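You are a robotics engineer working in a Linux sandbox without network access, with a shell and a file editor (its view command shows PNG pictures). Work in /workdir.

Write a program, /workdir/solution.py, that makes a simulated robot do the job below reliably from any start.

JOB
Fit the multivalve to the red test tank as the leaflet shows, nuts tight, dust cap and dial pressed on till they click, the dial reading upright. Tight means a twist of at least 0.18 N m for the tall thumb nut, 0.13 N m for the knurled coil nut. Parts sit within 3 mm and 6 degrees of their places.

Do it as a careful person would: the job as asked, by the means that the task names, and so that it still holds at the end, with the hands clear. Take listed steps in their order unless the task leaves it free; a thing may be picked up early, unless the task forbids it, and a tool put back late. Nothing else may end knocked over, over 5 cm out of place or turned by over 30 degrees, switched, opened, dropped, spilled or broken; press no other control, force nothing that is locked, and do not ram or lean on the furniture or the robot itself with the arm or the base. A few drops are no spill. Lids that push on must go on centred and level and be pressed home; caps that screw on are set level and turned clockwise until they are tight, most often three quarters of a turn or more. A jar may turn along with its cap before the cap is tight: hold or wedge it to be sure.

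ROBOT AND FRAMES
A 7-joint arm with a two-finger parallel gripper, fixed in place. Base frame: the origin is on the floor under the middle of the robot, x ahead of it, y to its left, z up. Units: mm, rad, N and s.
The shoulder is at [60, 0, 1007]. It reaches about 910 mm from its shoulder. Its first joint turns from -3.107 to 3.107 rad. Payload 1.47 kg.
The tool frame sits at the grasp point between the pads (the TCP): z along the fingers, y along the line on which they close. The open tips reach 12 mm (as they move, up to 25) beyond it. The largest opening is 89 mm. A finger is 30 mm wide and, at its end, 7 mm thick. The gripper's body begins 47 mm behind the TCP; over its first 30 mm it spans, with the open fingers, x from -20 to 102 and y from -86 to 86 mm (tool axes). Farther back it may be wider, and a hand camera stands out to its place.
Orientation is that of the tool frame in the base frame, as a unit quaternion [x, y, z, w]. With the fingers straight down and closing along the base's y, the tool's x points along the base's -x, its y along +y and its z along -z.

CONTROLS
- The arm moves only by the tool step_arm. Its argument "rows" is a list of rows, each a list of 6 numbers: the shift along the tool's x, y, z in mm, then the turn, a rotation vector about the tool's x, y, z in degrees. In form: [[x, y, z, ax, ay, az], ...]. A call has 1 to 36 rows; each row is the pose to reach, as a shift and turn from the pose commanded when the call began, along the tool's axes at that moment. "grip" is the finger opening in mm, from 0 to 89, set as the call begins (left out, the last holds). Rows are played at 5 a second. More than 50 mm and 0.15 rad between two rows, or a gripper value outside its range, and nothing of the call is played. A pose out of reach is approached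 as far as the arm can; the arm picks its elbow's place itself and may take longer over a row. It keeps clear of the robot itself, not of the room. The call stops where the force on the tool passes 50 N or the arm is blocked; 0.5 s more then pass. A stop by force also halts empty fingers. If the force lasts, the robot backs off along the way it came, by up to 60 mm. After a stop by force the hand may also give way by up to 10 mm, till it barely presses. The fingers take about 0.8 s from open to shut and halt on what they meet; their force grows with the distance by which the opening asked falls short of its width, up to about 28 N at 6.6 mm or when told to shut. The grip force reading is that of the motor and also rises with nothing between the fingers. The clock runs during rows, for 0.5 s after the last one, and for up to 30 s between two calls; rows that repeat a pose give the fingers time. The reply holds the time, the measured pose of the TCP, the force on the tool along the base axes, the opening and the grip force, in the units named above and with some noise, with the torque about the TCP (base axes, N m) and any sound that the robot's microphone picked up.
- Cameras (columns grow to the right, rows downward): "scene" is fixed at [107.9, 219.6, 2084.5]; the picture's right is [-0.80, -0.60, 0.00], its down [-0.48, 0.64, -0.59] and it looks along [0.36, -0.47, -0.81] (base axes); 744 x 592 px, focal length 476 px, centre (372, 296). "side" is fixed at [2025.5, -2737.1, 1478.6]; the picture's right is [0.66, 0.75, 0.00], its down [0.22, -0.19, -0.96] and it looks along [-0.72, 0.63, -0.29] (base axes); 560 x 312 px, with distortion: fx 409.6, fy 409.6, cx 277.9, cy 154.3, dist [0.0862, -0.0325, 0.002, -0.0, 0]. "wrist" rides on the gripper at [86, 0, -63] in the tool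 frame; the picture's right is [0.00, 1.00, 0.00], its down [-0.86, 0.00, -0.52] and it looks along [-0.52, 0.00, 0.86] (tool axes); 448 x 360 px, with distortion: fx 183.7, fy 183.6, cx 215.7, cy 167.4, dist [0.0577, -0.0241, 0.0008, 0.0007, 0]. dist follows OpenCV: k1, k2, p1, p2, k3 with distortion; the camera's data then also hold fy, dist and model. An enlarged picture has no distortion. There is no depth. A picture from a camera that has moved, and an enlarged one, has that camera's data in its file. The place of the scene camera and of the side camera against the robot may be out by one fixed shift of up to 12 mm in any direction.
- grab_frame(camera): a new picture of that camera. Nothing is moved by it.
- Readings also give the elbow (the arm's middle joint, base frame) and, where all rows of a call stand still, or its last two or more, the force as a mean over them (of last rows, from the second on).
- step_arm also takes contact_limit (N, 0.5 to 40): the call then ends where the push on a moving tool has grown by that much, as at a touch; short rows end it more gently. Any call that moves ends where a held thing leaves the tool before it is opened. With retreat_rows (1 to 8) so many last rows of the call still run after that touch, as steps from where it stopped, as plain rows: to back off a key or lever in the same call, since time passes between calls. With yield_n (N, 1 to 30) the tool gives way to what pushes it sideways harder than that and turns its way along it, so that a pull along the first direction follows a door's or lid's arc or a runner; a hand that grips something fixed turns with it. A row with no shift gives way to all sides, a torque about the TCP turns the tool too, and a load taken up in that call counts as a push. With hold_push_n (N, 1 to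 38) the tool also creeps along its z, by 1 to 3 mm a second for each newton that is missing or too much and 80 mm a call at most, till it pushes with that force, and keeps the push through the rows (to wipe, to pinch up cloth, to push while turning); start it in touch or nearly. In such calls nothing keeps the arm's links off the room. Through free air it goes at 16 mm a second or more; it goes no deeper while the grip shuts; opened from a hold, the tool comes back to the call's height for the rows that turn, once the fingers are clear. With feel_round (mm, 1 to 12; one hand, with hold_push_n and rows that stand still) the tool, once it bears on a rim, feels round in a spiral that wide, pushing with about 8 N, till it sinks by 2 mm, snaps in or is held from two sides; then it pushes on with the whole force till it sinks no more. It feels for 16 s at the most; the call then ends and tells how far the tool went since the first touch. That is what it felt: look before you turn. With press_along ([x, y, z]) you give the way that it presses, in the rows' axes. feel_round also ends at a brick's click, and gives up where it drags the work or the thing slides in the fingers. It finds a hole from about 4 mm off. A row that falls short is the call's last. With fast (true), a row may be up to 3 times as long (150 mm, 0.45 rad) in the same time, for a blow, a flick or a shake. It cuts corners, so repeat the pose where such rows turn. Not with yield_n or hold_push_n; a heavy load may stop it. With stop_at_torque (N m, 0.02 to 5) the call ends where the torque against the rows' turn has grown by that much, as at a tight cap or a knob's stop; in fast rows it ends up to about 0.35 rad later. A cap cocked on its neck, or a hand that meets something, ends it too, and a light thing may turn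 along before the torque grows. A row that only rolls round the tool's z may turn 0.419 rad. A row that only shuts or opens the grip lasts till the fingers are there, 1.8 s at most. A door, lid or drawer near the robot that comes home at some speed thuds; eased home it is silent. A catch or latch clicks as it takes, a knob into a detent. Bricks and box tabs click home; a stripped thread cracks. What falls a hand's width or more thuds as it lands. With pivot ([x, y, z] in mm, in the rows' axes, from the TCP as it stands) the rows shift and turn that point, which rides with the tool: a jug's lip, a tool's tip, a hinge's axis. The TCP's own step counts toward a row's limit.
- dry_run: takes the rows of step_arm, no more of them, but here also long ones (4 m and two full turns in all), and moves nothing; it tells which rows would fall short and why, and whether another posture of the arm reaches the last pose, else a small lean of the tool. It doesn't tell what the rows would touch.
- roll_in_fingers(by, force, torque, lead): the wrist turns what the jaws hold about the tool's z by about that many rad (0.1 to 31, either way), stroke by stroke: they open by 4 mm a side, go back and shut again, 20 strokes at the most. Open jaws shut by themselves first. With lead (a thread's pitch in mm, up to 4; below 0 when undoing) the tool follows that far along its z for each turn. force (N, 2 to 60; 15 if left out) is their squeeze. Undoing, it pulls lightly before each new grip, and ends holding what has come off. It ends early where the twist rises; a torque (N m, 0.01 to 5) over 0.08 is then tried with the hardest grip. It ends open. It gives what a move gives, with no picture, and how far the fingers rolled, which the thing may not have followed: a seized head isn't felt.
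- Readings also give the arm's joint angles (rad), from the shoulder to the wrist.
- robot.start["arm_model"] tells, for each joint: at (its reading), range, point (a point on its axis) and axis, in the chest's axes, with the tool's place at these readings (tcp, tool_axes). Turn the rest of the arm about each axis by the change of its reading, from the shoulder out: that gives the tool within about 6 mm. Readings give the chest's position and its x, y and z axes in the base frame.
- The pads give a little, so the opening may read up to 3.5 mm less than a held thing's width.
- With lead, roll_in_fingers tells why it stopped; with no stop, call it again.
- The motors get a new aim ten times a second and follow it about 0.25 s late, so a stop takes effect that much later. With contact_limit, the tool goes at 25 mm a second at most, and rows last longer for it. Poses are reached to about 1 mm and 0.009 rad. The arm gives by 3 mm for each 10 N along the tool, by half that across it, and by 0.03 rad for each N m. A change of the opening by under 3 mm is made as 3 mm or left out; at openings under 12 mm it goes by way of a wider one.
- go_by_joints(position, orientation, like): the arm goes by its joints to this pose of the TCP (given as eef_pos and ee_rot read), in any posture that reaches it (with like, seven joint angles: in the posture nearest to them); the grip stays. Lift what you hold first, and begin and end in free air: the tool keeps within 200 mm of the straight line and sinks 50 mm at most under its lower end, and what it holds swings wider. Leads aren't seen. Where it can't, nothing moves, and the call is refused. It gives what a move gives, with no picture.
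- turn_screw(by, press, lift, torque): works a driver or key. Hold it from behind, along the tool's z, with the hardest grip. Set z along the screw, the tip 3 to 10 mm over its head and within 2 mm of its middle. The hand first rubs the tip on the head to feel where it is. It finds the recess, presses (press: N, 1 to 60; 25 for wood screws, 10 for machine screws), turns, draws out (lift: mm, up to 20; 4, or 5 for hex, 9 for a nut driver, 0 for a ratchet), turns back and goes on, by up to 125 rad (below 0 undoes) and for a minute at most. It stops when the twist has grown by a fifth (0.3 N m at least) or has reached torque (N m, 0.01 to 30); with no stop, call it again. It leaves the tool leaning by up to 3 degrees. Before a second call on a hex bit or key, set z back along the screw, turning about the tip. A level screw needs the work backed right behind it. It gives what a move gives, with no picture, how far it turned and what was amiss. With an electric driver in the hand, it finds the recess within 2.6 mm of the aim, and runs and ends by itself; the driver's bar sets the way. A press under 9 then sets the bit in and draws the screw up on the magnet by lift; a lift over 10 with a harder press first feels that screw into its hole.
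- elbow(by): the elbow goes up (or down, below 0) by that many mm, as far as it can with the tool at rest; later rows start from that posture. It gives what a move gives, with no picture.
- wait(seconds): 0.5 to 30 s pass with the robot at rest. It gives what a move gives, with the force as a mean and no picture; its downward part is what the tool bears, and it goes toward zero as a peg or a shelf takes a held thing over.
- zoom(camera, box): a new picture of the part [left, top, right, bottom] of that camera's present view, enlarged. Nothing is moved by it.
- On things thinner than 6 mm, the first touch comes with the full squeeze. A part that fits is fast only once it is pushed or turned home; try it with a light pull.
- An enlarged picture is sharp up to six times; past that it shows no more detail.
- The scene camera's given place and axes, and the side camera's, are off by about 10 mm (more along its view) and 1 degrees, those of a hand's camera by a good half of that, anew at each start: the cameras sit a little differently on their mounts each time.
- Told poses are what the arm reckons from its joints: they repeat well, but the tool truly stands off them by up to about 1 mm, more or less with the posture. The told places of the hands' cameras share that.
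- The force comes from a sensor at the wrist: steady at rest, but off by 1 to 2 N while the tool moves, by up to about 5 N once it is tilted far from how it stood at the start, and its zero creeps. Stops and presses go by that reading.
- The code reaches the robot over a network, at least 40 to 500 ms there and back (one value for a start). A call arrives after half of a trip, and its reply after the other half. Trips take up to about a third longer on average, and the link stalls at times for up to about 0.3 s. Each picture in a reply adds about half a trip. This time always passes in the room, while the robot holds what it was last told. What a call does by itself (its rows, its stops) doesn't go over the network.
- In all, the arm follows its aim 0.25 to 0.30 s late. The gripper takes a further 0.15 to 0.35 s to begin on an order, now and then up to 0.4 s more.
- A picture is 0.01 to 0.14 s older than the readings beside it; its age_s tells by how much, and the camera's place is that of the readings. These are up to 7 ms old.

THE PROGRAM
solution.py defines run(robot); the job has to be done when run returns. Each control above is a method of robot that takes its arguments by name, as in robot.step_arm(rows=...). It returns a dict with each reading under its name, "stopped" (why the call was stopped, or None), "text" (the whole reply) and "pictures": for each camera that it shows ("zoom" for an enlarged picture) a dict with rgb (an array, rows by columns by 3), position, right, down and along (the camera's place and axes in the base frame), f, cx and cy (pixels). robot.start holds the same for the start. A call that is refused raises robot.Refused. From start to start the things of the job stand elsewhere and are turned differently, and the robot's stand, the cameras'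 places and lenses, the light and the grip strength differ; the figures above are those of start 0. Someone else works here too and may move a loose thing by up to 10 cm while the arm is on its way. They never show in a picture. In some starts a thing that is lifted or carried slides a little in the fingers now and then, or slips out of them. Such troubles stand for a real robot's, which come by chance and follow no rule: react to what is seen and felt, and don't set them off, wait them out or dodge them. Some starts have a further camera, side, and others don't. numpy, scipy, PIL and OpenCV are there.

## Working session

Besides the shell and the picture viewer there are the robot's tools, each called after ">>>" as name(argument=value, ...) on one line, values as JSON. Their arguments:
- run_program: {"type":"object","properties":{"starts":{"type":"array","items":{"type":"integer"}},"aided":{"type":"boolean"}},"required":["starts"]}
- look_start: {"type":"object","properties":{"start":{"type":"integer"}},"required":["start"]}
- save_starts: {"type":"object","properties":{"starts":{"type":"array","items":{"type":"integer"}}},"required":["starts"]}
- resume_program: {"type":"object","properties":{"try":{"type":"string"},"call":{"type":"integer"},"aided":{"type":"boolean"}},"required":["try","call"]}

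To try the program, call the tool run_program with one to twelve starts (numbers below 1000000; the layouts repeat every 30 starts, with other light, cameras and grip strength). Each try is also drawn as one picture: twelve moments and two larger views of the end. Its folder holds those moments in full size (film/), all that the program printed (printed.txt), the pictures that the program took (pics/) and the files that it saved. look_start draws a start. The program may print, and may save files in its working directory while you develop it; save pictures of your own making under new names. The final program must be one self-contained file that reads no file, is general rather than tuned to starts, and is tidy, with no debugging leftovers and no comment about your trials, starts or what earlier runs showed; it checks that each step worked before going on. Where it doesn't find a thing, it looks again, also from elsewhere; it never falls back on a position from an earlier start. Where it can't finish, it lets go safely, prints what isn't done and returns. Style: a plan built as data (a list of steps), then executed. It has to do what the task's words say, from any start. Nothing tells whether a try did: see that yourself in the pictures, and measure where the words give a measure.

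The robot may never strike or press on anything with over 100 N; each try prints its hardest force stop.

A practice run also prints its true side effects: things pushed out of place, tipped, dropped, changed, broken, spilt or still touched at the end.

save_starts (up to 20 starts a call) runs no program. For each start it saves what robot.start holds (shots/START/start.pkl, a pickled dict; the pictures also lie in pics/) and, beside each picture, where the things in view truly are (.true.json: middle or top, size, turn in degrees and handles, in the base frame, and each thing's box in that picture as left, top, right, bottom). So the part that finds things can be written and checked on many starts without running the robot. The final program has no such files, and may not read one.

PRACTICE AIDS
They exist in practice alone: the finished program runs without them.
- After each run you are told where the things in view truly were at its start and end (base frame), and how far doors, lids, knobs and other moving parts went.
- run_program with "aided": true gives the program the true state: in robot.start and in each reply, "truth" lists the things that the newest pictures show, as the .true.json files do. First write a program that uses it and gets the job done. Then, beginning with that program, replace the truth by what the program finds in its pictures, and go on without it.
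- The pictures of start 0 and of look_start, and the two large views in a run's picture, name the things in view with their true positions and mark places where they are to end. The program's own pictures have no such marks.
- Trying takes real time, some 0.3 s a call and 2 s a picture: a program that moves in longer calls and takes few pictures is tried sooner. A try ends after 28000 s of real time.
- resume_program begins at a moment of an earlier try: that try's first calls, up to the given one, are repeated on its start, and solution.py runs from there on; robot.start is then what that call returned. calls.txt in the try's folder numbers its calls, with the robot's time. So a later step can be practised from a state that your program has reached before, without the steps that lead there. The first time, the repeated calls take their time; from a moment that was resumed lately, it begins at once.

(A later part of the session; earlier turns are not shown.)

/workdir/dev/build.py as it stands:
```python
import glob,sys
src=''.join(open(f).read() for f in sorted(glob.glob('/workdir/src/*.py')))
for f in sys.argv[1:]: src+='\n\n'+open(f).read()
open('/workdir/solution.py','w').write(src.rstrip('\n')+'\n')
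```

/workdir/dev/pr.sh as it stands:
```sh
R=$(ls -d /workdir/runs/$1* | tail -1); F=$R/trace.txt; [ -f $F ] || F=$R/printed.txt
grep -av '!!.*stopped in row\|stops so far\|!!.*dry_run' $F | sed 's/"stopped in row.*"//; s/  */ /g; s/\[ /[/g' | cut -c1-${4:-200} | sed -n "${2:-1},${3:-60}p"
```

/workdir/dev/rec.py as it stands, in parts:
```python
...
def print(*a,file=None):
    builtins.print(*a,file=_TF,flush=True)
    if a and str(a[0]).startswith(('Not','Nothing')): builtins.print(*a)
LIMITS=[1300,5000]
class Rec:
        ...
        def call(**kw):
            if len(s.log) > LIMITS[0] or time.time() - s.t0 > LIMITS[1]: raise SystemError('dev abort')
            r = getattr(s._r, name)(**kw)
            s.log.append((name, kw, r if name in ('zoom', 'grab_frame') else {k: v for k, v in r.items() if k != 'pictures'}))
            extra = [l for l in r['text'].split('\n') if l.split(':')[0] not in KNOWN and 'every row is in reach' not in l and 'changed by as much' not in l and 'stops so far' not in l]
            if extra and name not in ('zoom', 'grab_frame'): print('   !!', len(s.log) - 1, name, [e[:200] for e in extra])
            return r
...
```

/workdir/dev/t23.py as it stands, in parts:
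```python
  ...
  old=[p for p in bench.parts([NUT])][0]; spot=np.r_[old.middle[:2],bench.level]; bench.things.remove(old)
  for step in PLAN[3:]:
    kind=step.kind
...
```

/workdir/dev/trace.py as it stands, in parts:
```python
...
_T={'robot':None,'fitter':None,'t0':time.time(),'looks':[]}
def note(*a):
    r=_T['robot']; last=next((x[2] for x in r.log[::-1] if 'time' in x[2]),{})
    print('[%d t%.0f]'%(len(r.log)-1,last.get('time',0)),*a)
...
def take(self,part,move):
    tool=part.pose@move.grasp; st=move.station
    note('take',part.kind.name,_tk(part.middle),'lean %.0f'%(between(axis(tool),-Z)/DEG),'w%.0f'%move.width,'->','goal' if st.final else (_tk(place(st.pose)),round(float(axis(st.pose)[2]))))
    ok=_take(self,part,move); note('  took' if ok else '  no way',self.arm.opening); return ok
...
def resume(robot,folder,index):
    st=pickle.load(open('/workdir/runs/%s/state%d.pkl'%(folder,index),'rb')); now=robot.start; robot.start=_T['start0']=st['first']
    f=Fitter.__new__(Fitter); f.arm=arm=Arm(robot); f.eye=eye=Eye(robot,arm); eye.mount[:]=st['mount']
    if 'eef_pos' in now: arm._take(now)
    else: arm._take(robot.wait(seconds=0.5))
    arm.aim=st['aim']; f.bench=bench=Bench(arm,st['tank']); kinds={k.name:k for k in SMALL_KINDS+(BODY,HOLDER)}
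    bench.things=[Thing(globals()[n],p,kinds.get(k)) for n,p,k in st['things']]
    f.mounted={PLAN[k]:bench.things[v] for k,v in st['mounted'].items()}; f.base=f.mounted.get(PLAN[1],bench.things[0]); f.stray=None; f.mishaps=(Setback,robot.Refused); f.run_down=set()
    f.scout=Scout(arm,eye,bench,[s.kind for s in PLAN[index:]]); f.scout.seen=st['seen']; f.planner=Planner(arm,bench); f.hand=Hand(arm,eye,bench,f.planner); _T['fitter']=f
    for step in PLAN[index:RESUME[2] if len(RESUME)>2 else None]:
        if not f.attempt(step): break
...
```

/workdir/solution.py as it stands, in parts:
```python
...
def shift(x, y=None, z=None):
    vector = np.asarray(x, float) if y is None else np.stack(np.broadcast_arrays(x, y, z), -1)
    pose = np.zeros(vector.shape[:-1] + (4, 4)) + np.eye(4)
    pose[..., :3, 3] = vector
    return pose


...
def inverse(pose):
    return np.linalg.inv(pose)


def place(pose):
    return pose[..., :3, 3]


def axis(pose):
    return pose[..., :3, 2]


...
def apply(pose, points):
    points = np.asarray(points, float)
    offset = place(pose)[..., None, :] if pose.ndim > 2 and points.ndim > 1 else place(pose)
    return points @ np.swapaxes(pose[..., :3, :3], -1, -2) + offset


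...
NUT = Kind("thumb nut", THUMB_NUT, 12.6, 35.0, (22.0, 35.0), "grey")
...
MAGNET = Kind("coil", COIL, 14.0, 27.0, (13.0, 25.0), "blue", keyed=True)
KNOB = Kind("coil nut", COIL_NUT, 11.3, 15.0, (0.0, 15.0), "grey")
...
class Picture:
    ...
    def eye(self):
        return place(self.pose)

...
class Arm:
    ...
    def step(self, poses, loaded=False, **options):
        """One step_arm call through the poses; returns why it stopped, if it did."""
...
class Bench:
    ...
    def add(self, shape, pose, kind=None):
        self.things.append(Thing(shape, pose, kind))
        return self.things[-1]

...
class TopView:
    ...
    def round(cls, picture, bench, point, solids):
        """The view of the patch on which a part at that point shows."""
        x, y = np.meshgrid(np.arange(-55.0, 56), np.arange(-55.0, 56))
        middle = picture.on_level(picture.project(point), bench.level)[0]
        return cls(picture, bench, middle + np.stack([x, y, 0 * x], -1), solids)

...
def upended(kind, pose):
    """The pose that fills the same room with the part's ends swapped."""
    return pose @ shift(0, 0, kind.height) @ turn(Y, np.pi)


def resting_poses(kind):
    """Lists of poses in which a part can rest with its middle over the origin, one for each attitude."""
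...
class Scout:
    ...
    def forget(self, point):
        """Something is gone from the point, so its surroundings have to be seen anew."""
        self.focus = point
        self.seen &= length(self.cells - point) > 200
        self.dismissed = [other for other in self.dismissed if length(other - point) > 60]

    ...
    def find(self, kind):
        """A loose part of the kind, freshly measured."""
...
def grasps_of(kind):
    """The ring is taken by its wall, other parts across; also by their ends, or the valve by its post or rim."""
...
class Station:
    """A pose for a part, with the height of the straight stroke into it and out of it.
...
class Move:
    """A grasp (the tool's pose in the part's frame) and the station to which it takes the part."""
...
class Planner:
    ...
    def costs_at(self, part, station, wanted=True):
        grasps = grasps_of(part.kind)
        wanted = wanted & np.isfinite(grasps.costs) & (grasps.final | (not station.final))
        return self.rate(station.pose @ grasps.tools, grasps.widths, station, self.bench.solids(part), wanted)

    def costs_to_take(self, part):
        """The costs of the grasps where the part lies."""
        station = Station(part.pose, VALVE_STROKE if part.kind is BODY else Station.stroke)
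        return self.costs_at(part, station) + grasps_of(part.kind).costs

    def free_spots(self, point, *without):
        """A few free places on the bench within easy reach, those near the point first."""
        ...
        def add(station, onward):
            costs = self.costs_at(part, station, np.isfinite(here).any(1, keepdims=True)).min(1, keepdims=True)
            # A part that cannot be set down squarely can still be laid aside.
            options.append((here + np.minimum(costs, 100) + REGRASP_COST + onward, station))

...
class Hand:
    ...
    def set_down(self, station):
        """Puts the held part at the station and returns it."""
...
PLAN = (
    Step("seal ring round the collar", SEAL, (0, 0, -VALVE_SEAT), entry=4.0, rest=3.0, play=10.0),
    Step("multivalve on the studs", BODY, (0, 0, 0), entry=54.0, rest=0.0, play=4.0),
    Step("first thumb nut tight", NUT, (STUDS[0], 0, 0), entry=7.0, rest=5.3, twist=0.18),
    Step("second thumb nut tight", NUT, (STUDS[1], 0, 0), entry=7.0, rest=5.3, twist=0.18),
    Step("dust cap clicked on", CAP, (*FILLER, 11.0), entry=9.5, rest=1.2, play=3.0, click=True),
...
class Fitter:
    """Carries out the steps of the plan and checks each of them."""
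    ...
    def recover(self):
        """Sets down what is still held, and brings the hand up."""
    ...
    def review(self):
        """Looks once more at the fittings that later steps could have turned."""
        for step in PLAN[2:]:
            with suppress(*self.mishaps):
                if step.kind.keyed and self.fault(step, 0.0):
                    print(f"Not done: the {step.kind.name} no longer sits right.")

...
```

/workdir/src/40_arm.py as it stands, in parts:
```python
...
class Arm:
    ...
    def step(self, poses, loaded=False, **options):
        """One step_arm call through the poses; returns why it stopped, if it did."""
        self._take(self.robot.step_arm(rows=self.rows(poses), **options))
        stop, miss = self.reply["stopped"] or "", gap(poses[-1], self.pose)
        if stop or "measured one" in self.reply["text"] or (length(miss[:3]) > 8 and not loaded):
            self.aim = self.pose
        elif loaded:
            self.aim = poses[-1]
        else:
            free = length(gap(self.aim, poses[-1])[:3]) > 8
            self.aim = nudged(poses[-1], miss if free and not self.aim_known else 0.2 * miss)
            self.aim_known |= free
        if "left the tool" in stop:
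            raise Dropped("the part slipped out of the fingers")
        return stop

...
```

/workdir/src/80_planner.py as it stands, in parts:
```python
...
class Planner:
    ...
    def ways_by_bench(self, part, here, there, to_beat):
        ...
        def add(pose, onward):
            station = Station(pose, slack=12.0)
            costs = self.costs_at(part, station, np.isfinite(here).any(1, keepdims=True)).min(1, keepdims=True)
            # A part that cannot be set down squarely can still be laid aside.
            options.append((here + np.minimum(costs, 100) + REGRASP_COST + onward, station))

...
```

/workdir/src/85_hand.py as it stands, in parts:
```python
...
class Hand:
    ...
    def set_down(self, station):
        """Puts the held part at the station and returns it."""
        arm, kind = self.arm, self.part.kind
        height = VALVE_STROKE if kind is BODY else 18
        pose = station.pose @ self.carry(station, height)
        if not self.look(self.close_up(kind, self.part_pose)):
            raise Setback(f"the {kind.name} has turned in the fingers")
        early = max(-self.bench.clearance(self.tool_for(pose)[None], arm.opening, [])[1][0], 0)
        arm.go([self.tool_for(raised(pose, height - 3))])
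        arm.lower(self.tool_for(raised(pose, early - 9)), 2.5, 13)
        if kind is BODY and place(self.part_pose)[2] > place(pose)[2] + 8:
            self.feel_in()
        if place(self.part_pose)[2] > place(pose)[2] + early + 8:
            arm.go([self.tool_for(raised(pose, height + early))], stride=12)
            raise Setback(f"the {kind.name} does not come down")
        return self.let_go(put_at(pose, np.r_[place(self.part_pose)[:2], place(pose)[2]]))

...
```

```bash
cd /workdir && sed -i 's/slack=12.0/slack=14.0/' src/80_planner.py && sed -i 's/VALVE_STROKE if kind is BODY else 18/VALVE_STROKE if kind is BODY else 20/' src/85_hand.py && sed -i 's/for step in PLAN\[3:\]:/for step in (PLAN[4],PLAN[7]):/' dev/t23.py && python3 dev/t23.py 039_start63 039_start62x 2>&1 | head -12; sh dev/pr.sh 039_start68 1 400 200 | sed -n '/= dust cap/,/Done: dust/p' | head -60
```

```text
dust cap [0. 0. 1.] [0. 1. 0.] ['goal l0'] 5s
dust cap [ 0.  0. -1.] [0. 1. 0.] ['0 l53 w22 c21', 'goal l53'] 11s
dust cap [1. 0. 0.] [0. 1. 0.] ['0 l0 w22 c0', 'goal l53'] 10s
dust cap [0. 1. 0.] [-1.  0.  0.] ['goal l53'] 5s
dust cap [-1.  0.  0.] [-0. -1.  0.] ['0 l0 w22 c1', 'goal l53'] 11s
dust cap [-0. -1.  0.] [ 1. -0.  0.] ['goal l53'] 4s
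coil nut [0. 0. 1.] [0. 1. 0.] ['goal l0'] 1s
coil nut [1. 0. 0.] [0. 1. 0.] ['0 l0 w23 c0', '1 l38 w23 c25', 'goal l0'] 9s
coil nut [0. 1. 0.] [-1.  0.  0.] ['1 l38 w23 c25', 'goal l0'] 6s
coil nut [-1.  0.  0.] [-0. -1.  0.] ['0 l8 w23 c0', '1 l38 w23 c25', 'goal l0'] 9s
coil nut [-0. -1.  0.] [ 1. -0.  0.] ['1 l38 w23 c25', 'goal l0'] 6s
Traceback (most recent call last):
[233 t751] ===== dust cap clicked on real 1042
[236 t759] visit [-36, -164] 170 True
[239 t759] see [-36, -164] [('dust cap', 1, 2.11), ('dust cap', -1, 1.65)]
[239 t759] take dust cap [-36, -164] lean 0 w22 -> goal
[244 t773] reach_round q0.76 n131 [-0.4 0.5 -0.1 -0.1 -0.4 0. ] TRUE-EST [-1. -1.3 0.5] tilt 0/0
[246 t779] lower False left [-0.32 0.59 -0.48] dF [0.1 0.3 -0.5]
[248 t782] took 21.7
[251 t790] in hand [-1.21 -1.54 -1.24] [0.01 5.55 -0. ] q0.69 TRUE-EST [0.5 1.9 -0.1] tilt 0/6
[251 t790] base q0.75 n205 [-0.54 0.3 0.12 -0.03 -0.02 0.16]
[253 t792] in hand [0.49 0.03 0.52] [0. 0.36 -0. ] q0.68 TRUE-EST [0.6 1.3 0.4] tilt 5/1
[253 t792] base q0.78 n197 [-0.32 0.11 0.19 -0.03 0. 0.13]
[255 t796] trim [0.06 0.15 -0.16 0.14 -0.2 0.24]
[256 t798] lower True left [0.76 -0.32 11.32] dF [3.4 -0.3 -0.7]
 !! 257 step_arm ['the tool went since the first touch: [-0.2, -0.4, -0.3]']
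[257 t816] call step_arm {'hold_push_n': 6, 'feel_round': 3} [726.9 4.5 861.1] [0.15 0.63 6.22]
[258 t818] call step_arm {'hold_push_n': 1} [726.8 4.6 861.4] [0.81 7.57 2.45]
[260 t823] let go [18, -23]
[261 t823] base q0.75 n230 [-0.4 0.27 0.14 -0.02 0.02 0.11]
[261 t823] fault q0.53 n98 [-3.5 -0.8 0.1 0.1 0.2 -0. ] TRUE-EST [1.4 -5.1 3.6] tilt 16/0
[263 t828] visit [18, -23] 170 True
[264 t828] base q0.82 n326 [0.18 0.13 0.21 0.05 0.03 0.09]
[264 t828] fault q0.51 n132 [-0.8 -3. -0.1 0. 0.4 -0. ] TRUE-EST [0.7 -1.1 3.7] tilt 16/0
[266 t833] visit [18, -23] 170 True
[267 t833] base q0.79 n338 [0.46 0.81 -0.1 0.07 0.07 -0.01]
[267 t833] fault q0.51 n131 [2.6 -2.1 -0.5 0.2 0. 0. ] TRUE-EST [-2.9 0.5 4.4] tilt 16/0
[269 t839] visit [18, -23] 170 True
[270 t839] base q0.80 n356 [0.21 0.82 0.12 0. 0.03 -0.02]
[270 t839] fault q0.57 n131 [1. -3.8 1.3 0.2 0.1 0. ] TRUE-EST [-0.4 0.3 2.4] tilt 16/0
Setback: the dust cap does not sit right.
[271 t842] take dust cap [19, -25] lean 0 w22 -> ([-159, -85], 1)
[276 t853] reach_round q0.66 n110 [0.3 -2.4 0. -0.1 -0.1 0. ] TRUE-EST [0.9 1.6 5.1] tilt 16/0
[278 t858] lower False left [0.09 -0.05 -0.16] dF [-0.3 0. 0.5]
[280 t862] took 21.7
[283 t868] in hand [-1.82 -0.18 -1.89] [0.06 13.81 -0.01] q0.85 TRUE-EST [4. 0.5 -3.7] tilt 17/14
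[285 t873] lower True left [-0.09 0.02 11.91] dF [0.2 0.2 0.9]
[287 t877] let go [-159, -85]
[290 t885] visit [-159, -85] 170 True
[292 t885] see [-159, -85] [('dust cap', 1, 2.15), ('dust cap', -1, 1.69)]
[292 t885] take dust cap [-161, -77] lean 0 w22 -> goal
[297 t897] reach_round q0.76 n131 [-0.4 -0.5 -0.1 0.1 -0.3 -0. ] TRUE-EST [-0.3 -1.4 0.5] tilt 0/0
[299 t902] lower False left [-0.26 -0.28 -0.08] dF [-0.5 0.2 0.3]
[301 t906] took 21.3
[304 t913] in hand [-0.97 -1.74 -1. ] [0.07 5.57 -0. ] q0.74 TRUE-EST [0.5 1.7 0.4] tilt 0/6
[304 t913] base q0.75 n207 [-0.39 0.26 0.1 -0.03 -0. 0.15]
[306 t916] in hand [-0.14 -0.5 -0.14] [0.05 0.24 -0. ] q0.74 TRUE-EST [0.3 1.8 0.5] tilt 5/1
[306 t916] base q0.76 n195 [-0.56 0.43 0.18 -0.03 0.01 0.11]
[311 t924] trim [0.4 0.39 -0.49 -0.32 -0.08 -0.29]
[312 t926] lower True left [0.94 0.44 13.19] dF [0.5 1.1 -0.4]
[313 t930] call step_arm {'hold_push_n': 6, 'feel_round': 3} stopped in row 3: it sank and bears again, or is held from t [727.3 5. 862. ] [0.49 0.19 4.3 ]
[314 t932] call step_arm {'hold_push_n': 1} [727.2 5.2 863.1] [-0.29 -0.16 1.27]
[316 t936] let go [18, -23]
[317 t936] base q0.81 n220 [-0.47 0.29 0.36 -0.05 0.04 0.1 ]
[317 t936] fault q0.78 n131 [-0.1 0.2 0.1 -0. 0.7 -0. ] TRUE-EST [0.3 -1.3 0.3] tilt 0/0
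[320 t942] trim [0.07 0.21 -0.15 -0.21 0.09 0.03]
[321 t944] lower True left [0.72 0.04 5.32] dF [-0.3 0.1 0.4]
[322 t946] push 11.4 [0.17 -0.38 4.64] z 873.7
[323 t947] push 15.64 [1.13 0.2 7.57] z 873.6
[324 t949] push 18.57 [0.41 0.03 11.67] z 873.5
[325 t950] push 22.67 [0.81 0.14 14.94] z 873.4
[326 t952] push 25.939999999999998 [0.01 -0.02 19.27] z 873.3
```

```bash
cd /workdir && cat > dev/flip.py <<'EOF'
# dev only: puts small parts into odd attitudes before they are fetched
LIMITS[:]=[2500,9000]
_F={'done':set()}
MODE='flip'
def _forced(f,part,poses):
    g=grasps_of(part.kind); here=f.planner.costs_to_take(part)
    for pose in poses:
        st=Station(pose,slack=16.0)
        c=here+f.planner.costs_at(part,st,np.isfinite(here).any(1,keepdims=True)).min(1,keepdims=True)
        i=np.unravel_index(c.argmin(),c.shape)
        if np.isfinite(c[i]) and f.hand.take(part,Move(g.tools[i],g.pivots[i],g.widths[i],st)):
            return f.hand.set_down(st)
_fetch=Fitter.fetch
def fetch(self,step):
    kind=step.kind
    if step not in _F['done'] and PLAN.index(step)>=3:
        _F['done'].add(step)
        rng=np.random.default_rng(int(abs(_T['start0']['eef_pos'][0]*10+_T['start0']['eef_pos'][1]*1000))+PLAN.index(step))
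        part=self.scout.find(kind); spot=shift(next(self.planner.free_spots(part.middle,part)))
        lying=lambda: spot@resting_poses(kind)[-1][rng.permutation(24)]
        up=rng.random()<(0.5 if kind is not KNOB else 0) or kind is NUT
        if axis(part.pose)[2]>0.7:
            _forced(self,part,lying()); part=self.scout.find(kind)
        if up:
            if not _forced(self,part,[spot@upended(kind,np.eye(4))]):
                g=grasps_of(kind); st=Station(spot@upended(kind,np.eye(4)),slack=16.0)
                dest=self.planner.costs_at(part,st).min(1,keepdims=True)
                L=lying()[:12]; L=L[np.argsort([(self.planner.costs_at(part,Station(p),np.isfinite(dest))+dest).min() for p in L])]
                _forced(self,part,L); part=self.scout.find(kind); _forced(self,part,[spot@upended(kind,np.eye(4))])
        else: _forced(self,part,lying())
        self.arm.call('wait',seconds=2.0)
        _T['robot'].grab_frame(camera='wrist'); tr=_T['robot'].log[-1][2].get('truth') or []
        note('FLIPPED',kind.name,'up' if up else 'side',[(apply(inverse(self.bench.tank),np.array(o['centre'])).round().tolist(),o['tilt']) for o in tr if o['name'].endswith(kind.name)])
        if part in self.bench.things: self.bench.things.remove(part)
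        self.scout.forget(place(spot))
    return _fetch(self,step)
Fitter.fetch=fetch
_attempt3=Fitter.attempt
def attempt(self,step):
    if not _attempt3(self,step):
        print('Not done:',step.name)
        with suppress(Setback): self.recover()
        if step.kind in self.scout.wanted: self.scout.wanted.remove(step.kind)
        self.stray=None
        return PLAN.index(step)>1 and step.kind is not MAGNET
    return True
Fitter.attempt=attempt
EOF
sed -i 's/f.stray=None; f.mishaps/f.stray=None; f.clearings=iter(range(7)); f.mishaps/' dev/trace.py
python3 dev/build.py dev/rec.py dev/trace.py dev/flip.py && python3 -c "import ast;ast.parse(open('solution.py').read())"
```

```text
(no output)
```

>>> run_program(starts=[62,72,73,74,75,76,77,78], aided=true)

```text
start 62: the program ran to its end; ended at 1748 s after 784 calls; force stops 0; side effects: none; picture: runs/040_start62/film.png
truly, at the start (base frame, mm): seal ring middle [537.0, 475.0, 753.0], turned -2.0 degrees; multivalve middle [604.0, 630.0, 799.0], turned 0.0 degrees; valve coil middle [258.0, 538.0, 754.0], turned -51.0 degrees; tall thumb nut middle [331.0, 698.0, 753.0], turned -165.0 degrees; tall thumb nut middle [392.0, 439.0, 753.0], turned -111.0 degrees; dust cap middle [183.0, 448.0, 748.0], turned 125.0 degrees; level dial middle [452.0, 488.0, 748.0], turned -5.0 degrees; knurled coil nut middle [491.0, 564.0, 747.0], turned 66.0 degrees
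truly, at the end (base frame, mm): seal ring middle [390.0, 590.0, 812.0], turned -77.0 degrees; multivalve middle [395.0, 590.0, 810.0], turned 0.0 degrees; valve coil middle [411.0, 609.0, 841.0], turned -1.0 degrees; tall thumb nut middle [328.0, 590.0, 838.0], turned 44.0 degrees; tall thumb nut middle [460.0, 590.0, 838.0], turned -7.0 degrees; dust cap middle [408.0, 567.0, 840.0], turned -34.0 degrees; level dial middle [374.0, 590.0, 844.0], turned 3.0 degrees; knurled coil nut middle [412.0, 607.0, 862.0], turned -37.0 degrees; multivalve leaflet middle [352.0, 883.0, 873.0], turned -10.0 degrees

start 72: the program ran to its end; ended at 1852 s after 997 calls; force stops 0; side effects: none; picture: runs/040_start72/film.png
truly, at the start (base frame, mm): seal ring middle [605.0, -81.0, 753.0], turned -45.0 degrees; multivalve middle [767.0, -17.0, 799.0], turned -45.0 degrees; valve coil middle [389.0, 86.0, 754.0], turned -93.0 degrees; tall thumb nut middle [433.0, 37.0, 753.0], turned 177.0 degrees; tall thumb nut middle [369.0, 247.0, 753.0], turned -162.0 degrees; dust cap middle [512.0, 203.0, 748.0], turned -15.0 degrees; level dial middle [391.0, 177.0, 748.0], turned -161.0 degrees; knurled coil nut middle [479.0, 7.0, 747.0], turned -60.0 degrees
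truly, at the end (base frame, mm): multivalve middle [590.0, 103.0, 810.0], turned -45.0 degrees; valve coil middle [615.0, 104.0, 841.0], turned -50.0 degrees; tall thumb nut middle [543.0, 150.0, 838.0], turned 3.0 degrees; tall thumb nut middle [636.0, 57.0, 838.0], turned 157.0 degrees; dust cap middle [583.0, 77.0, 840.0], turned 125.0 degrees; level dial middle [575.0, 118.0, 844.0], turned -45.0 degrees; knurled coil nut middle [466.0, 224.0, 752.0], turned -135.0 degrees; multivalve leaflet middle [777.0, 284.0, 873.0], turned -59.0 degrees
Not done: coil nut tight

start 73: the program ran to its end; ended at 1968 s after 971 calls; force stops 0; side effects: none; picture: runs/040_start73/film.png
truly, at the start (base frame, mm): seal ring middle [640.0, -46.0, 753.0], turned -45.0 degrees; multivalve middle [802.0, 19.0, 799.0], turned -45.0 degrees; valve coil middle [553.0, 218.0, 754.0], turned 55.0 degrees; tall thumb nut middle [418.0, 196.0, 753.0], turned 112.0 degrees; tall thumb nut middle [641.0, 278.0, 753.0], turned -116.0 degrees; dust cap middle [526.0, 336.0, 748.0], turned -143.0 degrees; level dial middle [476.0, 151.0, 748.0], turned 30.0 degrees; knurled coil nut middle [526.0, 17.0, 747.0], turned 109.0 degrees
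truly, at the end (base frame, mm): seal ring middle [623.0, 141.0, 812.0], turned -41.0 degrees; multivalve middle [626.0, 138.0, 810.0], turned -45.0 degrees; valve coil middle [651.0, 140.0, 841.0], turned -45.0 degrees; tall thumb nut middle [672.0, 92.0, 838.0], turned -4.0 degrees; tall thumb nut middle [578.0, 185.0, 838.0], turned -12.0 degrees; dust cap middle [619.0, 112.0, 840.0], turned -162.0 degrees; level dial middle [611.0, 153.0, 844.0], turned -49.0 degrees; knurled coil nut middle [483.0, 230.0, 752.0], turned 151.0 degrees; multivalve leaflet middle [811.0, 356.0, 873.0], turned -39.0 degrees
Not done: coil nut tight

start 74: the program ran to its end; ended at 2364 s after 1254 calls; force stops 0; side effects: none; picture: runs/040_start74/film.png
truly, at the start (base frame, mm): seal ring middle [370.0, 265.0, 753.0], turned -90.0 degrees; multivalve middle [530.0, 196.0, 799.0], turned -90.0 degrees; valve coil middle [444.0, 546.0, 754.0], turned -167.0 degrees; tall thumb nut middle [538.0, 549.0, 753.0], turned 148.0 degrees; tall thumb nut middle [361.0, 404.0, 753.0], turned -97.0 degrees; dust cap middle [541.0, 298.0, 748.0], turned 85.0 degrees; level dial middle [632.0, 360.0, 748.0], turned -173.0 degrees; knurled coil nut middle [402.0, 643.0, 747.0], turned -4.0 degrees; guide tube middle [625.0, -70.0, 764.0], turned -73.0 degrees; guide tube middle [625.0, -145.0, 764.0], turned -90.0 degrees; guide tube middle [695.0, -70.0, 764.0], turned -39.0 degrees; guide tube middle [695.0, -145.0, 764.0], turned -56.0 degrees
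truly, at the end (base frame, mm): 
Not done: dust cap clicked on
Not done: dial clicked on upright
Not done: coil on its post
Not done: coil on its post, coil nut tight

start 75: the program ran to its end; ended at 1755 s after 783 calls; force stops 0; side effects: none; picture: runs/040_start75/film.png
truly, at the start (base frame, mm): seal ring middle [713.0, -193.0, 753.0], turned -48.0 degrees; multivalve middle [873.0, -123.0, 799.0], turned -45.0 degrees; valve coil middle [611.0, 155.0, 754.0], turned -82.0 degrees; tall thumb nut middle [468.0, -12.0, 753.0], turned 169.0 degrees; tall thumb nut middle [542.0, -46.0, 753.0], turned 91.0 degrees; dust cap middle [520.0, 162.0, 748.0], turned -29.0 degrees; level dial middle [529.0, 70.0, 748.0], turned -63.0 degrees; knurled coil nut middle [434.0, 39.0, 747.0], turned -144.0 degrees
truly, at the end (base frame, mm): multivalve middle [695.0, -3.0, 810.0], turned -45.0 degrees; valve coil middle [721.0, -1.0, 841.0], turned -45.0 degrees; tall thumb nut middle [742.0, -49.0, 838.0], turned -168.0 degrees; tall thumb nut middle [649.0, 44.0, 838.0], turned -155.0 degrees; dust cap middle [689.0, -29.0, 840.0], turned -84.0 degrees; level dial middle [680.0, 12.0, 844.0], turned -45.0 degrees; knurled coil nut middle [719.0, -3.0, 862.0], turned -131.0 degrees; multivalve leaflet middle [852.0, 192.0, 873.0], turned -60.0 degrees

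start 76: the program ran to its end; ended at 2469 s after 1122 calls; force stops 0; side effects: none; picture: runs/040_start76/film.png
truly, at the start (base frame, mm): seal ring middle [640.0, -117.0, 753.0], turned -45.0 degrees; multivalve middle [802.0, -52.0, 799.0], turned -45.0 degrees; valve coil middle [548.0, -41.0, 754.0], turned -3.0 degrees; tall thumb nut middle [569.0, 230.0, 753.0], turned -90.0 degrees; tall thumb nut middle [482.0, 29.0, 753.0], turned 121.0 degrees; dust cap middle [466.0, -30.0, 748.0], turned 23.0 degrees; level dial middle [430.0, 126.0, 748.0], turned 36.0 degrees; knurled coil nut middle [394.0, 55.0, 747.0], turned -137.0 degrees
truly, at the end (base frame, mm): multivalve middle [626.0, 68.0, 810.0], turned -45.0 degrees; valve coil middle [651.0, 70.0, 841.0], turned -44.0 degrees; tall thumb nut middle [672.0, 21.0, 838.0], turned 25.0 degrees; tall thumb nut middle [578.0, 115.0, 838.0], turned -49.0 degrees; dust cap middle [619.0, 42.0, 840.0], turned -156.0 degrees; level dial middle [611.0, 83.0, 844.0], turned -45.0 degrees; knurled coil nut middle [650.0, 68.0, 862.0], turned 138.0 degrees; multivalve leaflet middle [867.0, 138.0, 873.0], turned -46.0 degrees

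start 77: the program ran to its end; ended at 2348 s after 1149 calls; force stops 0; side effects: none; picture: runs/040_start77/film.png
truly, at the start (base frame, mm): seal ring middle [674.0, -11.0, 753.0], turned -50.0 degrees; multivalve middle [837.0, 54.0, 799.0], turned -45.0 degrees; valve coil middle [479.0, 258.0, 754.0], turned 155.0 degrees; tall thumb nut middle [568.0, 282.0, 753.0], turned 170.0 degrees; tall thumb nut middle [400.0, 201.0, 753.0], turned 20.0 degrees; dust cap middle [589.0, 51.0, 748.0], turned -36.0 degrees; level dial middle [528.0, 74.0, 748.0], turned 52.0 degrees; knurled coil nut middle [676.0, 329.0, 747.0], turned 25.0 degrees
truly, at the end (base frame, mm): multivalve middle [661.0, 174.0, 810.0], turned -45.0 degrees; valve coil middle [687.0, 175.0, 841.0], turned -45.0 degrees; tall thumb nut middle [614.0, 221.0, 838.0], turned -17.0 degrees; tall thumb nut middle [707.0, 127.0, 838.0], turned -4.0 degrees; dust cap middle [654.0, 148.0, 840.0], turned -72.0 degrees; level dial middle [646.0, 189.0, 844.0], turned -44.0 degrees; knurled coil nut middle [685.0, 174.0, 862.0], turned 146.0 degrees; multivalve leaflet middle [853.0, 417.0, 873.0], turned -56.0 degrees

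start 78: the program ran to its end; ended at 1833 s after 837 calls; force stops 0; side effects: none; picture: runs/040_start78/film.png
truly, at the start (base frame, mm): seal ring middle [712.0, -255.0, 753.0], turned -48.0 degrees; multivalve middle [873.0, -194.0, 799.0], turned -45.0 degrees; valve coil middle [516.0, -41.0, 754.0], turned -120.0 degrees; tall thumb nut middle [718.0, 102.0, 753.0], turned -50.0 degrees; tall thumb nut middle [622.0, -249.0, 753.0], turned -161.0 degrees; dust cap middle [476.0, 27.0, 748.0], turned 87.0 degrees; level dial middle [577.0, 91.0, 748.0], turned 10.0 degrees; knurled coil nut middle [797.0, 27.0, 747.0], turned 48.0 degrees
truly, at the end (base frame, mm): seal ring middle [692.0, -71.0, 812.0], turned -49.0 degrees; multivalve middle [696.0, -74.0, 810.0], turned -45.0 degrees; valve coil middle [722.0, -73.0, 841.0], turned -47.0 degrees; tall thumb nut middle [742.0, -120.0, 838.0], turned -111.0 degrees; tall thumb nut middle [649.0, -27.0, 838.0], turned 148.0 degrees; dust cap middle [690.0, -100.0, 840.0], turned 64.0 degrees; level dial middle [681.0, -59.0, 844.0], turned -43.0 degrees; knurled coil nut middle [720.0, -74.0, 862.0], turned -170.0 degrees; multivalve leaflet middle [926.0, 127.0, 873.0], turned -53.0 degrees
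```

```bash
cd /workdir; for R in runs/040_*; do echo "== $R"; grep -a 'FLIPPED\|Setback\|^Not\|^Done' $R/trace.txt | sed 's/Setback: the //; s/Setback: //; s/^Done.*/+/; s/part slipped out of the fingers/SLIP/; s/\.$//; s/^\[[0-9]* t[0-9]*\] FLIPPED/FL/; s/\.0//g' | uniq -c | sed 's/^ *1 //; s/^ *//' | tr '\n' '|' | cut -c1-900; echo; done
```

```text
== runs/040_start62
3 +|FL thumb nut up [([-61, -0, 28], 0), ([-37, -145, -53], 180)]|+|FL dust cap side [([-180, -134, -59], 90)]|+|FL dial side [([47, -142, -51], 90)]|+|FL coil side [([-166, -73, -57], 90)]|+|FL coil nut side [([41, -119, -63], 0)]|+|

== runs/040_start72
3 +|FL thumb nut up [([-62, 1, 28], 0), ([-167, 97, -53], 180)]|thumb nut is no longer where it was seen|SLIP|+|FL dust cap side [([-165, 23, -59], 90)]|dust cap is no longer where it was seen|+|FL dial side [([-172, -34, -51], 90)]|dial does not sit right|+|coil did not come between the fingers|SLIP|+|coil nut was not found|Not done: coil nut tight|

== runs/040_start73
3 +|FL thumb nut up [([-184, -37, -53], 180), ([-62, -0, 28], 0)]|+|FL dust cap side []|3 there is no way to carry the dust cap|+|FL dial up []|+|FL coil up []|+|FL coil nut side [([-161, -35, -58], 90)]|coil nut was not found|Not done: coil nut tight|

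== runs/040_start74
3 +|FL thumb nut up [([-30, -111, -58], 84), ([-61, -1, 28], 0)]|thumb nut has turned in the fingers|+|something is in the way to the dust cap|5 there is no way to carry the dust cap|2 arm did not get through: it fell short|4 there is no way to carry the dust cap|Not done: dust cap clicked on|FL dial side [([130, 120, -51], 90)]|dial was not found|Not done: dial clicked on upright|FL coil up []|8 there is no way to carry the coil|4 coil is no longer where it was seen|Not done: coil on its post|Not done: coil on its post, coil nut tight|

== runs/040_start75
3 +|FL thumb nut up []|+|FL dust cap side [([-162, 21, -62], 0)]|+|FL dial up [([-159, -73, -62], 180)]|something is in the way to the dial|+|coil did not come between the fingers|+|FL coil nut side [([-161, -79, -63], 180)]|+|

== runs/040_start76
3 +|FL thumb nut up []|+|FL dust cap up [([-164, 13, -58], 90)]|+|FL dial side [([-173, -48, -50], 90)]|+|FL coil side [([37, -144, -56], 90)]|coil did not come between the fingers|coil could not be brought into a good grasp|coil did not come between the fingers|coil could not be brought into a good grasp|+|FL coil nut side [([-171, -48, -58], 90)]|+|

== runs/040_start77
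3 +|thumb nut is no longer where it was seen|+|FL dust cap side [([45, -139, -60], 90)]|+|FL dial side [([-45, -153, -53], 92)]|something is in the way to the dial|+|FL coil side [([-173, -60, -55], 90)]|3 coil did not come between the fingers|coil could not be brought into a good grasp|coil did not come between the fingers|+|FL coil nut side []|+|

== runs/040_start78
3 +|FL thumb nut up [([-146, 118, -52], 180), ([-63, 0, 29], 0)]|thumb nut is no longer where it was seen|+|FL dust cap up [([-144, -21, -61], 180)]|+|FL dial up [([-172, 24, -61], 180)]|+|FL coil side [([-145, -109, -56], 90)]|+|FL coil nut side []|arm did not get through: it fell short|+|
```

```bash
cd /workdir && sh dev/pr.sh 040_start73 1 900 190 | sed -n '/= coil nut/,$p' | grep -v 'visit.*250 True' | head -60; echo ......; sh dev/pr.sh 040_start72 1 900 190 | sed -n '/= coil nut/,$p' | grep -v 'visit.*250 True' | head -40
```

```text
[808 t1741] ===== coil nut tight real 1934
[811 t1749] visit [21, -156] 170 True
[813 t1749] see [21, -156] [('coil nut', 1, 1.89), ('coil nut', 0, 1.01)]
[813 t1749] take coil nut [20, -155] lean 53 w23 -> ([-155, -43], 0)
[818 t1760] reach_round q0.87 n88 [-0.3 -1.3 -0. -0. 0. -0. ] TRUE-EST [-0.5 1.5 -0.6] tilt 0/0
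[820 t1764] lower False left [-0.74 0.33 0.15] dF [0.1 0. -0.1]
[822 t1767] took 22.4
[825 t1775] in hand [0.49 -0.15 0.58] [0. 0. 0.] q0.81 TRUE-EST [0.9 0.7 1.1] tilt 90/90
[827 t1778] lower True left [0.11 0.23 9.38] dF [-0.1 0. 0.5]
[829 t1781] let go [-159, -37]
[832 t1788] visit [-159, -37] 170 True
[834 t1788] see [-148, -62] [('coil nut', 1, 1.89), ('coil nut', 0, 0.83)]
[835 t1788] see [-147, -63] [('coil nut', 1, 1.88), ('coil nut', 0, 0.89)]
[835 t1788] take coil nut [-147, -64] lean 52 w23 -> ([-157, -44], 0)
[841 t1803] reach_round q0.87 n88 [0. 0.1 -0. 0. -0. -0. ] TRUE-EST [-0.1 -0. -0.6] tilt 0/0
[843 t1807] lower False left [-0.25 -0.07 -0.56] dF [-0.1 0. -0.1]
[845 t1809] took 22.4
[848 t1816] in hand [-0.87 -0.17 -1.03] [-0. -0. -0.] q0.81 TRUE-EST [0.3 -0. 1. ] tilt 90/90
[850 t1820] lower True left [-0.38 0.7 9.08] dF [-0.3 -0.3 0.5]
[852 t1824] let go [-160, -37]
[853 t1826] call wait {} [494.3 246.8 798.2] [-0.83 -0.07 -0.21]
[854 t1826] FLIPPED coil nut side [([-161.0, -35.0, -58.0], 90)]
[859 t1833] see [-162, -36] [('coil nut', 0, 1.18), ('coil nut', 1, 0.49)]
[862 t1843] call go_by_joints {} [494.6 202.7 1106.5] [-0.1 -1.1 -0.8]
[867 t1848] see [-169, -26] [('coil nut', 0, 1.65), ('coil nut', 1, 0.14)]
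[869 t1854] visit [-162, -36] 170 True
[871 t1854] see [-162, -36] [('coil nut', 0, 1.21), ('coil nut', 1, 0.38)]
[875 t1857] see [-162, -36] [('coil nut', 0, 1.21), ('coil nut', 1, 0.43)]
[885 t1867] see [-171, -22] [('coil nut', 0, 1.53), ('coil nut', 1, 0.51)]
[887 t1872] visit [-161, -36] 170 True
[889 t1872] see [-161, -36] [('coil nut', 0, 1.23), ('coil nut', 1, 0.45)]
[893 t1875] see [-162, -36] [('coil nut', 0, 1.18), ('coil nut', 1, 0.27)]
[902 t1885] see [-171, -22] [('coil nut', 0, 1.56), ('coil nut', 1, 0.48)]
[904 t1890] visit [-162, -36] 170 True
[906 t1890] see [-162, -36] [('coil nut', 0, 1.21), ('coil nut', 1, 0.29)]
[910 t1893] see [-162, -36] [('coil nut', 0, 1.19), ('coil nut', 1, 0.45)]
[918 t1902] see [-172, -21] [('coil nut', 0, 1.55), ('coil nut', 1, -0.79)]
[920 t1907] visit [-162, -36] 170 True
[922 t1907] see [-162, -36] [('coil nut', 0, 1.21), ('coil nut', 1, 0.35)]
[926 t1910] see [-161, -36] [('coil nut', 0, 1.19), ('coil nut', 1, 0.38)]
[933 t1918] see [-171, -22] [('coil nut', 0, 1.55), ('coil nut', 1, 0.11)]
[935 t1923] visit [-161, -36] 170 True
[937 t1923] see [-161, -36] [('coil nut', 0, 1.21), ('coil nut', 1, 0.35)]
[941 t1926] see [-162, -36] [('coil nut', 0, 1.18), ('coil nut', 1, 0.36)]
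[949 t1936] see [-171, -22] [('coil nut', 0, 1.52), ('coil nut', 1, 0.45)]
[951 t1940] visit [-162, -36] 170 True
[953 t1940] see [-162, -36] [('coil nut', 0, 1.21), ('coil nut', 1, 0.41)]
Setback: the coil nut was not found.
Not done: coil nut tight
[955 t1943] base q0.54 n111 [-1.34 0.61 -0.17 0.01 -0.01 -0.15]
[955 t1943] fault q0.97 n87 [3.7 1. 0.7 -0.2 0. 0. ] TRUE-EST [-1.8 0.6 -0.2] tilt 0/0 yaw -4
[957 t1948] visit [-17, 0] 170 True
[958 t1948] base q0.73 n183 [0.24 0.15 -0.26 0.01 -0.02 -0.09]
[958 t1948] fault q0.99 n186 [0.2 0.2 1. 0.3 -0.4 0. ] TRUE-EST [0.5 0.2 -0.4] tilt 0/1 yaw -4
[960 t1952] visit [-17, 0] 170 True
[961 t1952] base q0.71 n200 [0.25 0.75 0.31 0.01 -0.05 0.05]
[961 t1952] fault q0.98 n186 [0.9 -0.3 0.7 0.1 0.3 -0. ] TRUE-EST [-0. 0.6 -0.7] tilt 0/0 yaw -4
[963 t1958] visit [-17, 0] 170 True
[964 t1958] base q0.67 n176 [0.42 0.2 0.22 0.04 0.01 -0.23]
[964 t1958] fault q0.97 n185 [0.6 0.7 0.4 -0.5 -0.3 -0. ] TRUE-EST [-0.3 0.1 -0.4] tilt 0/0 yaw -4
......
[778 t1597] ===== coil nut tight real 1852
[781 t1604] visit [-6, -146] 170 True
[783 t1604] see [-6, -146] [('coil nut', 1, 1.8), ('coil nut', 0, 1.01)]
[783 t1604] take coil nut [-7, -145] lean 53 w23 -> ([-164, -1], 0)
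[788 t1615] reach_round q0.87 n88 [-0.1 -1.7 -0. -0. 0. -0. ] TRUE-EST [0.3 0.8 -0. ] tilt 0/0
[790 t1618] lower False left [-0.06 -0.27 0.42] dF [0.1 0.1 -0.2]
[792 t1621] took 22.8
[795 t1628] in hand [0.76 -0.72 0.91] [0. -0. 0.] q0.77 TRUE-EST [0.1 0.8 0.3] tilt 90/90
[797 t1631] lower True left [-0.4 0.21 9.55] dF [-0.1 0. 0.7]
[799 t1634] let go [-171, -1]
[802 t1642] visit [-171, -1] 170 True
[804 t1642] see [-171, -1] [('coil nut', 0, 1.14), ('coil nut', 1, 0.28)]
[808 t1646] see [-169, -2] [('coil nut', 0, 1.14), ('coil nut', 1, 0.16)]
[814 t1651] see [-164, -17] [('coil nut', 0, 1.57), ('coil nut', 1, 0.87)]
[816 t1654] visit [-167, -3] 170 True
[818 t1654] see [-167, -3] [('coil nut', 0, 1.11), ('coil nut', 1, 0.14)]
[822 t1658] see [-169, -2] [('coil nut', 0, 1.2), ('coil nut', 1, 0.22)]
[835 t1668] see [-180, 15] [('coil nut', 0, 1.23), ('coil nut', 1, -0.27)]
[841 t1673] see [-169, -2] [('coil nut', 0, 1.21), ('coil nut', 1, 0.48)]
[919 t1751] visit [0, 0] 220 True
[922 t1754] visit [0, 0] 220 True
[925 t1757] visit [0, 0] 220 True
[926 t1757] fallen coil nut ['0.27/368', '0.31/180', '0.34/259', '0.39/175', '0.28/277', '0.33/307', '0.27/313', '0.23/387', '0.23/390', '0.35/189'] None 46 s
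[931 t1784] see [-169, -2] [('coil nut', 0, 1.17), ('coil nut', 1, 0.23)]
[940 t1794] see [-158, 0] [('coil nut', 0, 1.78), ('coil nut', 1, 0.75)]
[944 t1799] visit [-168, -3] 170 True
[946 t1799] see [-168, -3] [('coil nut', 0, 1.19), ('coil nut', 1, 0.2)]
[950 t1802] see [-168, -2] [('coil nut', 0, 1.18), ('coil nut', 1, 0.13)]
[959 t1810] see [-159, 1] [('coil nut', 0, 1.86), ('coil nut', 1, 1.18)]
[964 t1816] visit [-168, -3] 170 True
[966 t1816] see [-168, -3] [('coil nut', 0, 1.19), ('coil nut', 1, 0.15)]
[970 t1818] see [-168, -2] [('coil nut', 0, 1.19), ('coil nut', 1, 0.21)]
[977 t1827] see [-159, 1] [('coil nut', 0, 1.87), ('coil nut', 1, 1.13)]
[980 t1832] visit [-169, -2] 170 True
[982 t1832] see [-169, -2] [('coil nut', 0, 1.16), ('coil nut', 1, 0.17)]
Setback: the coil nut was not found.
Not done: coil nut tight
[984 t1834] base q0.00 n10 [0. -0. 0. 0. -0. 0.]
[984 t1834] fault q0.00 n0 [0. -0. 0. 0. -0. 0.] TRUE-EST [1.1 0.2 0.5] tilt 0/0 yaw 0
[986 t1839] visit [-18, 0] 170 True
```

```bash
cd /workdir && cat dev/pics.py; python3 dev/pics.py 040_start73 867 871 885 889; cp /tmp/a.png /tmp/b.png; python3 dev/pics.py 040_start72 804 814 946 977
```

```text
import sys,glob; sys.path.insert(0,'/workdir/dev')
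from core import *
run=glob.glob('/workdir/runs/'+sys.argv[1]+'*')[0]
log,arm,eye,pics=load(run); pics={p.k:p for p in pics}
sheet([cv2.resize((255*(pics[int(k)].rgb/255.)**0.75).astype(np.uint8),(448,360)) for k in sys.argv[2:]],'/tmp/a.png',min(3,len(sys.argv)-2))
```

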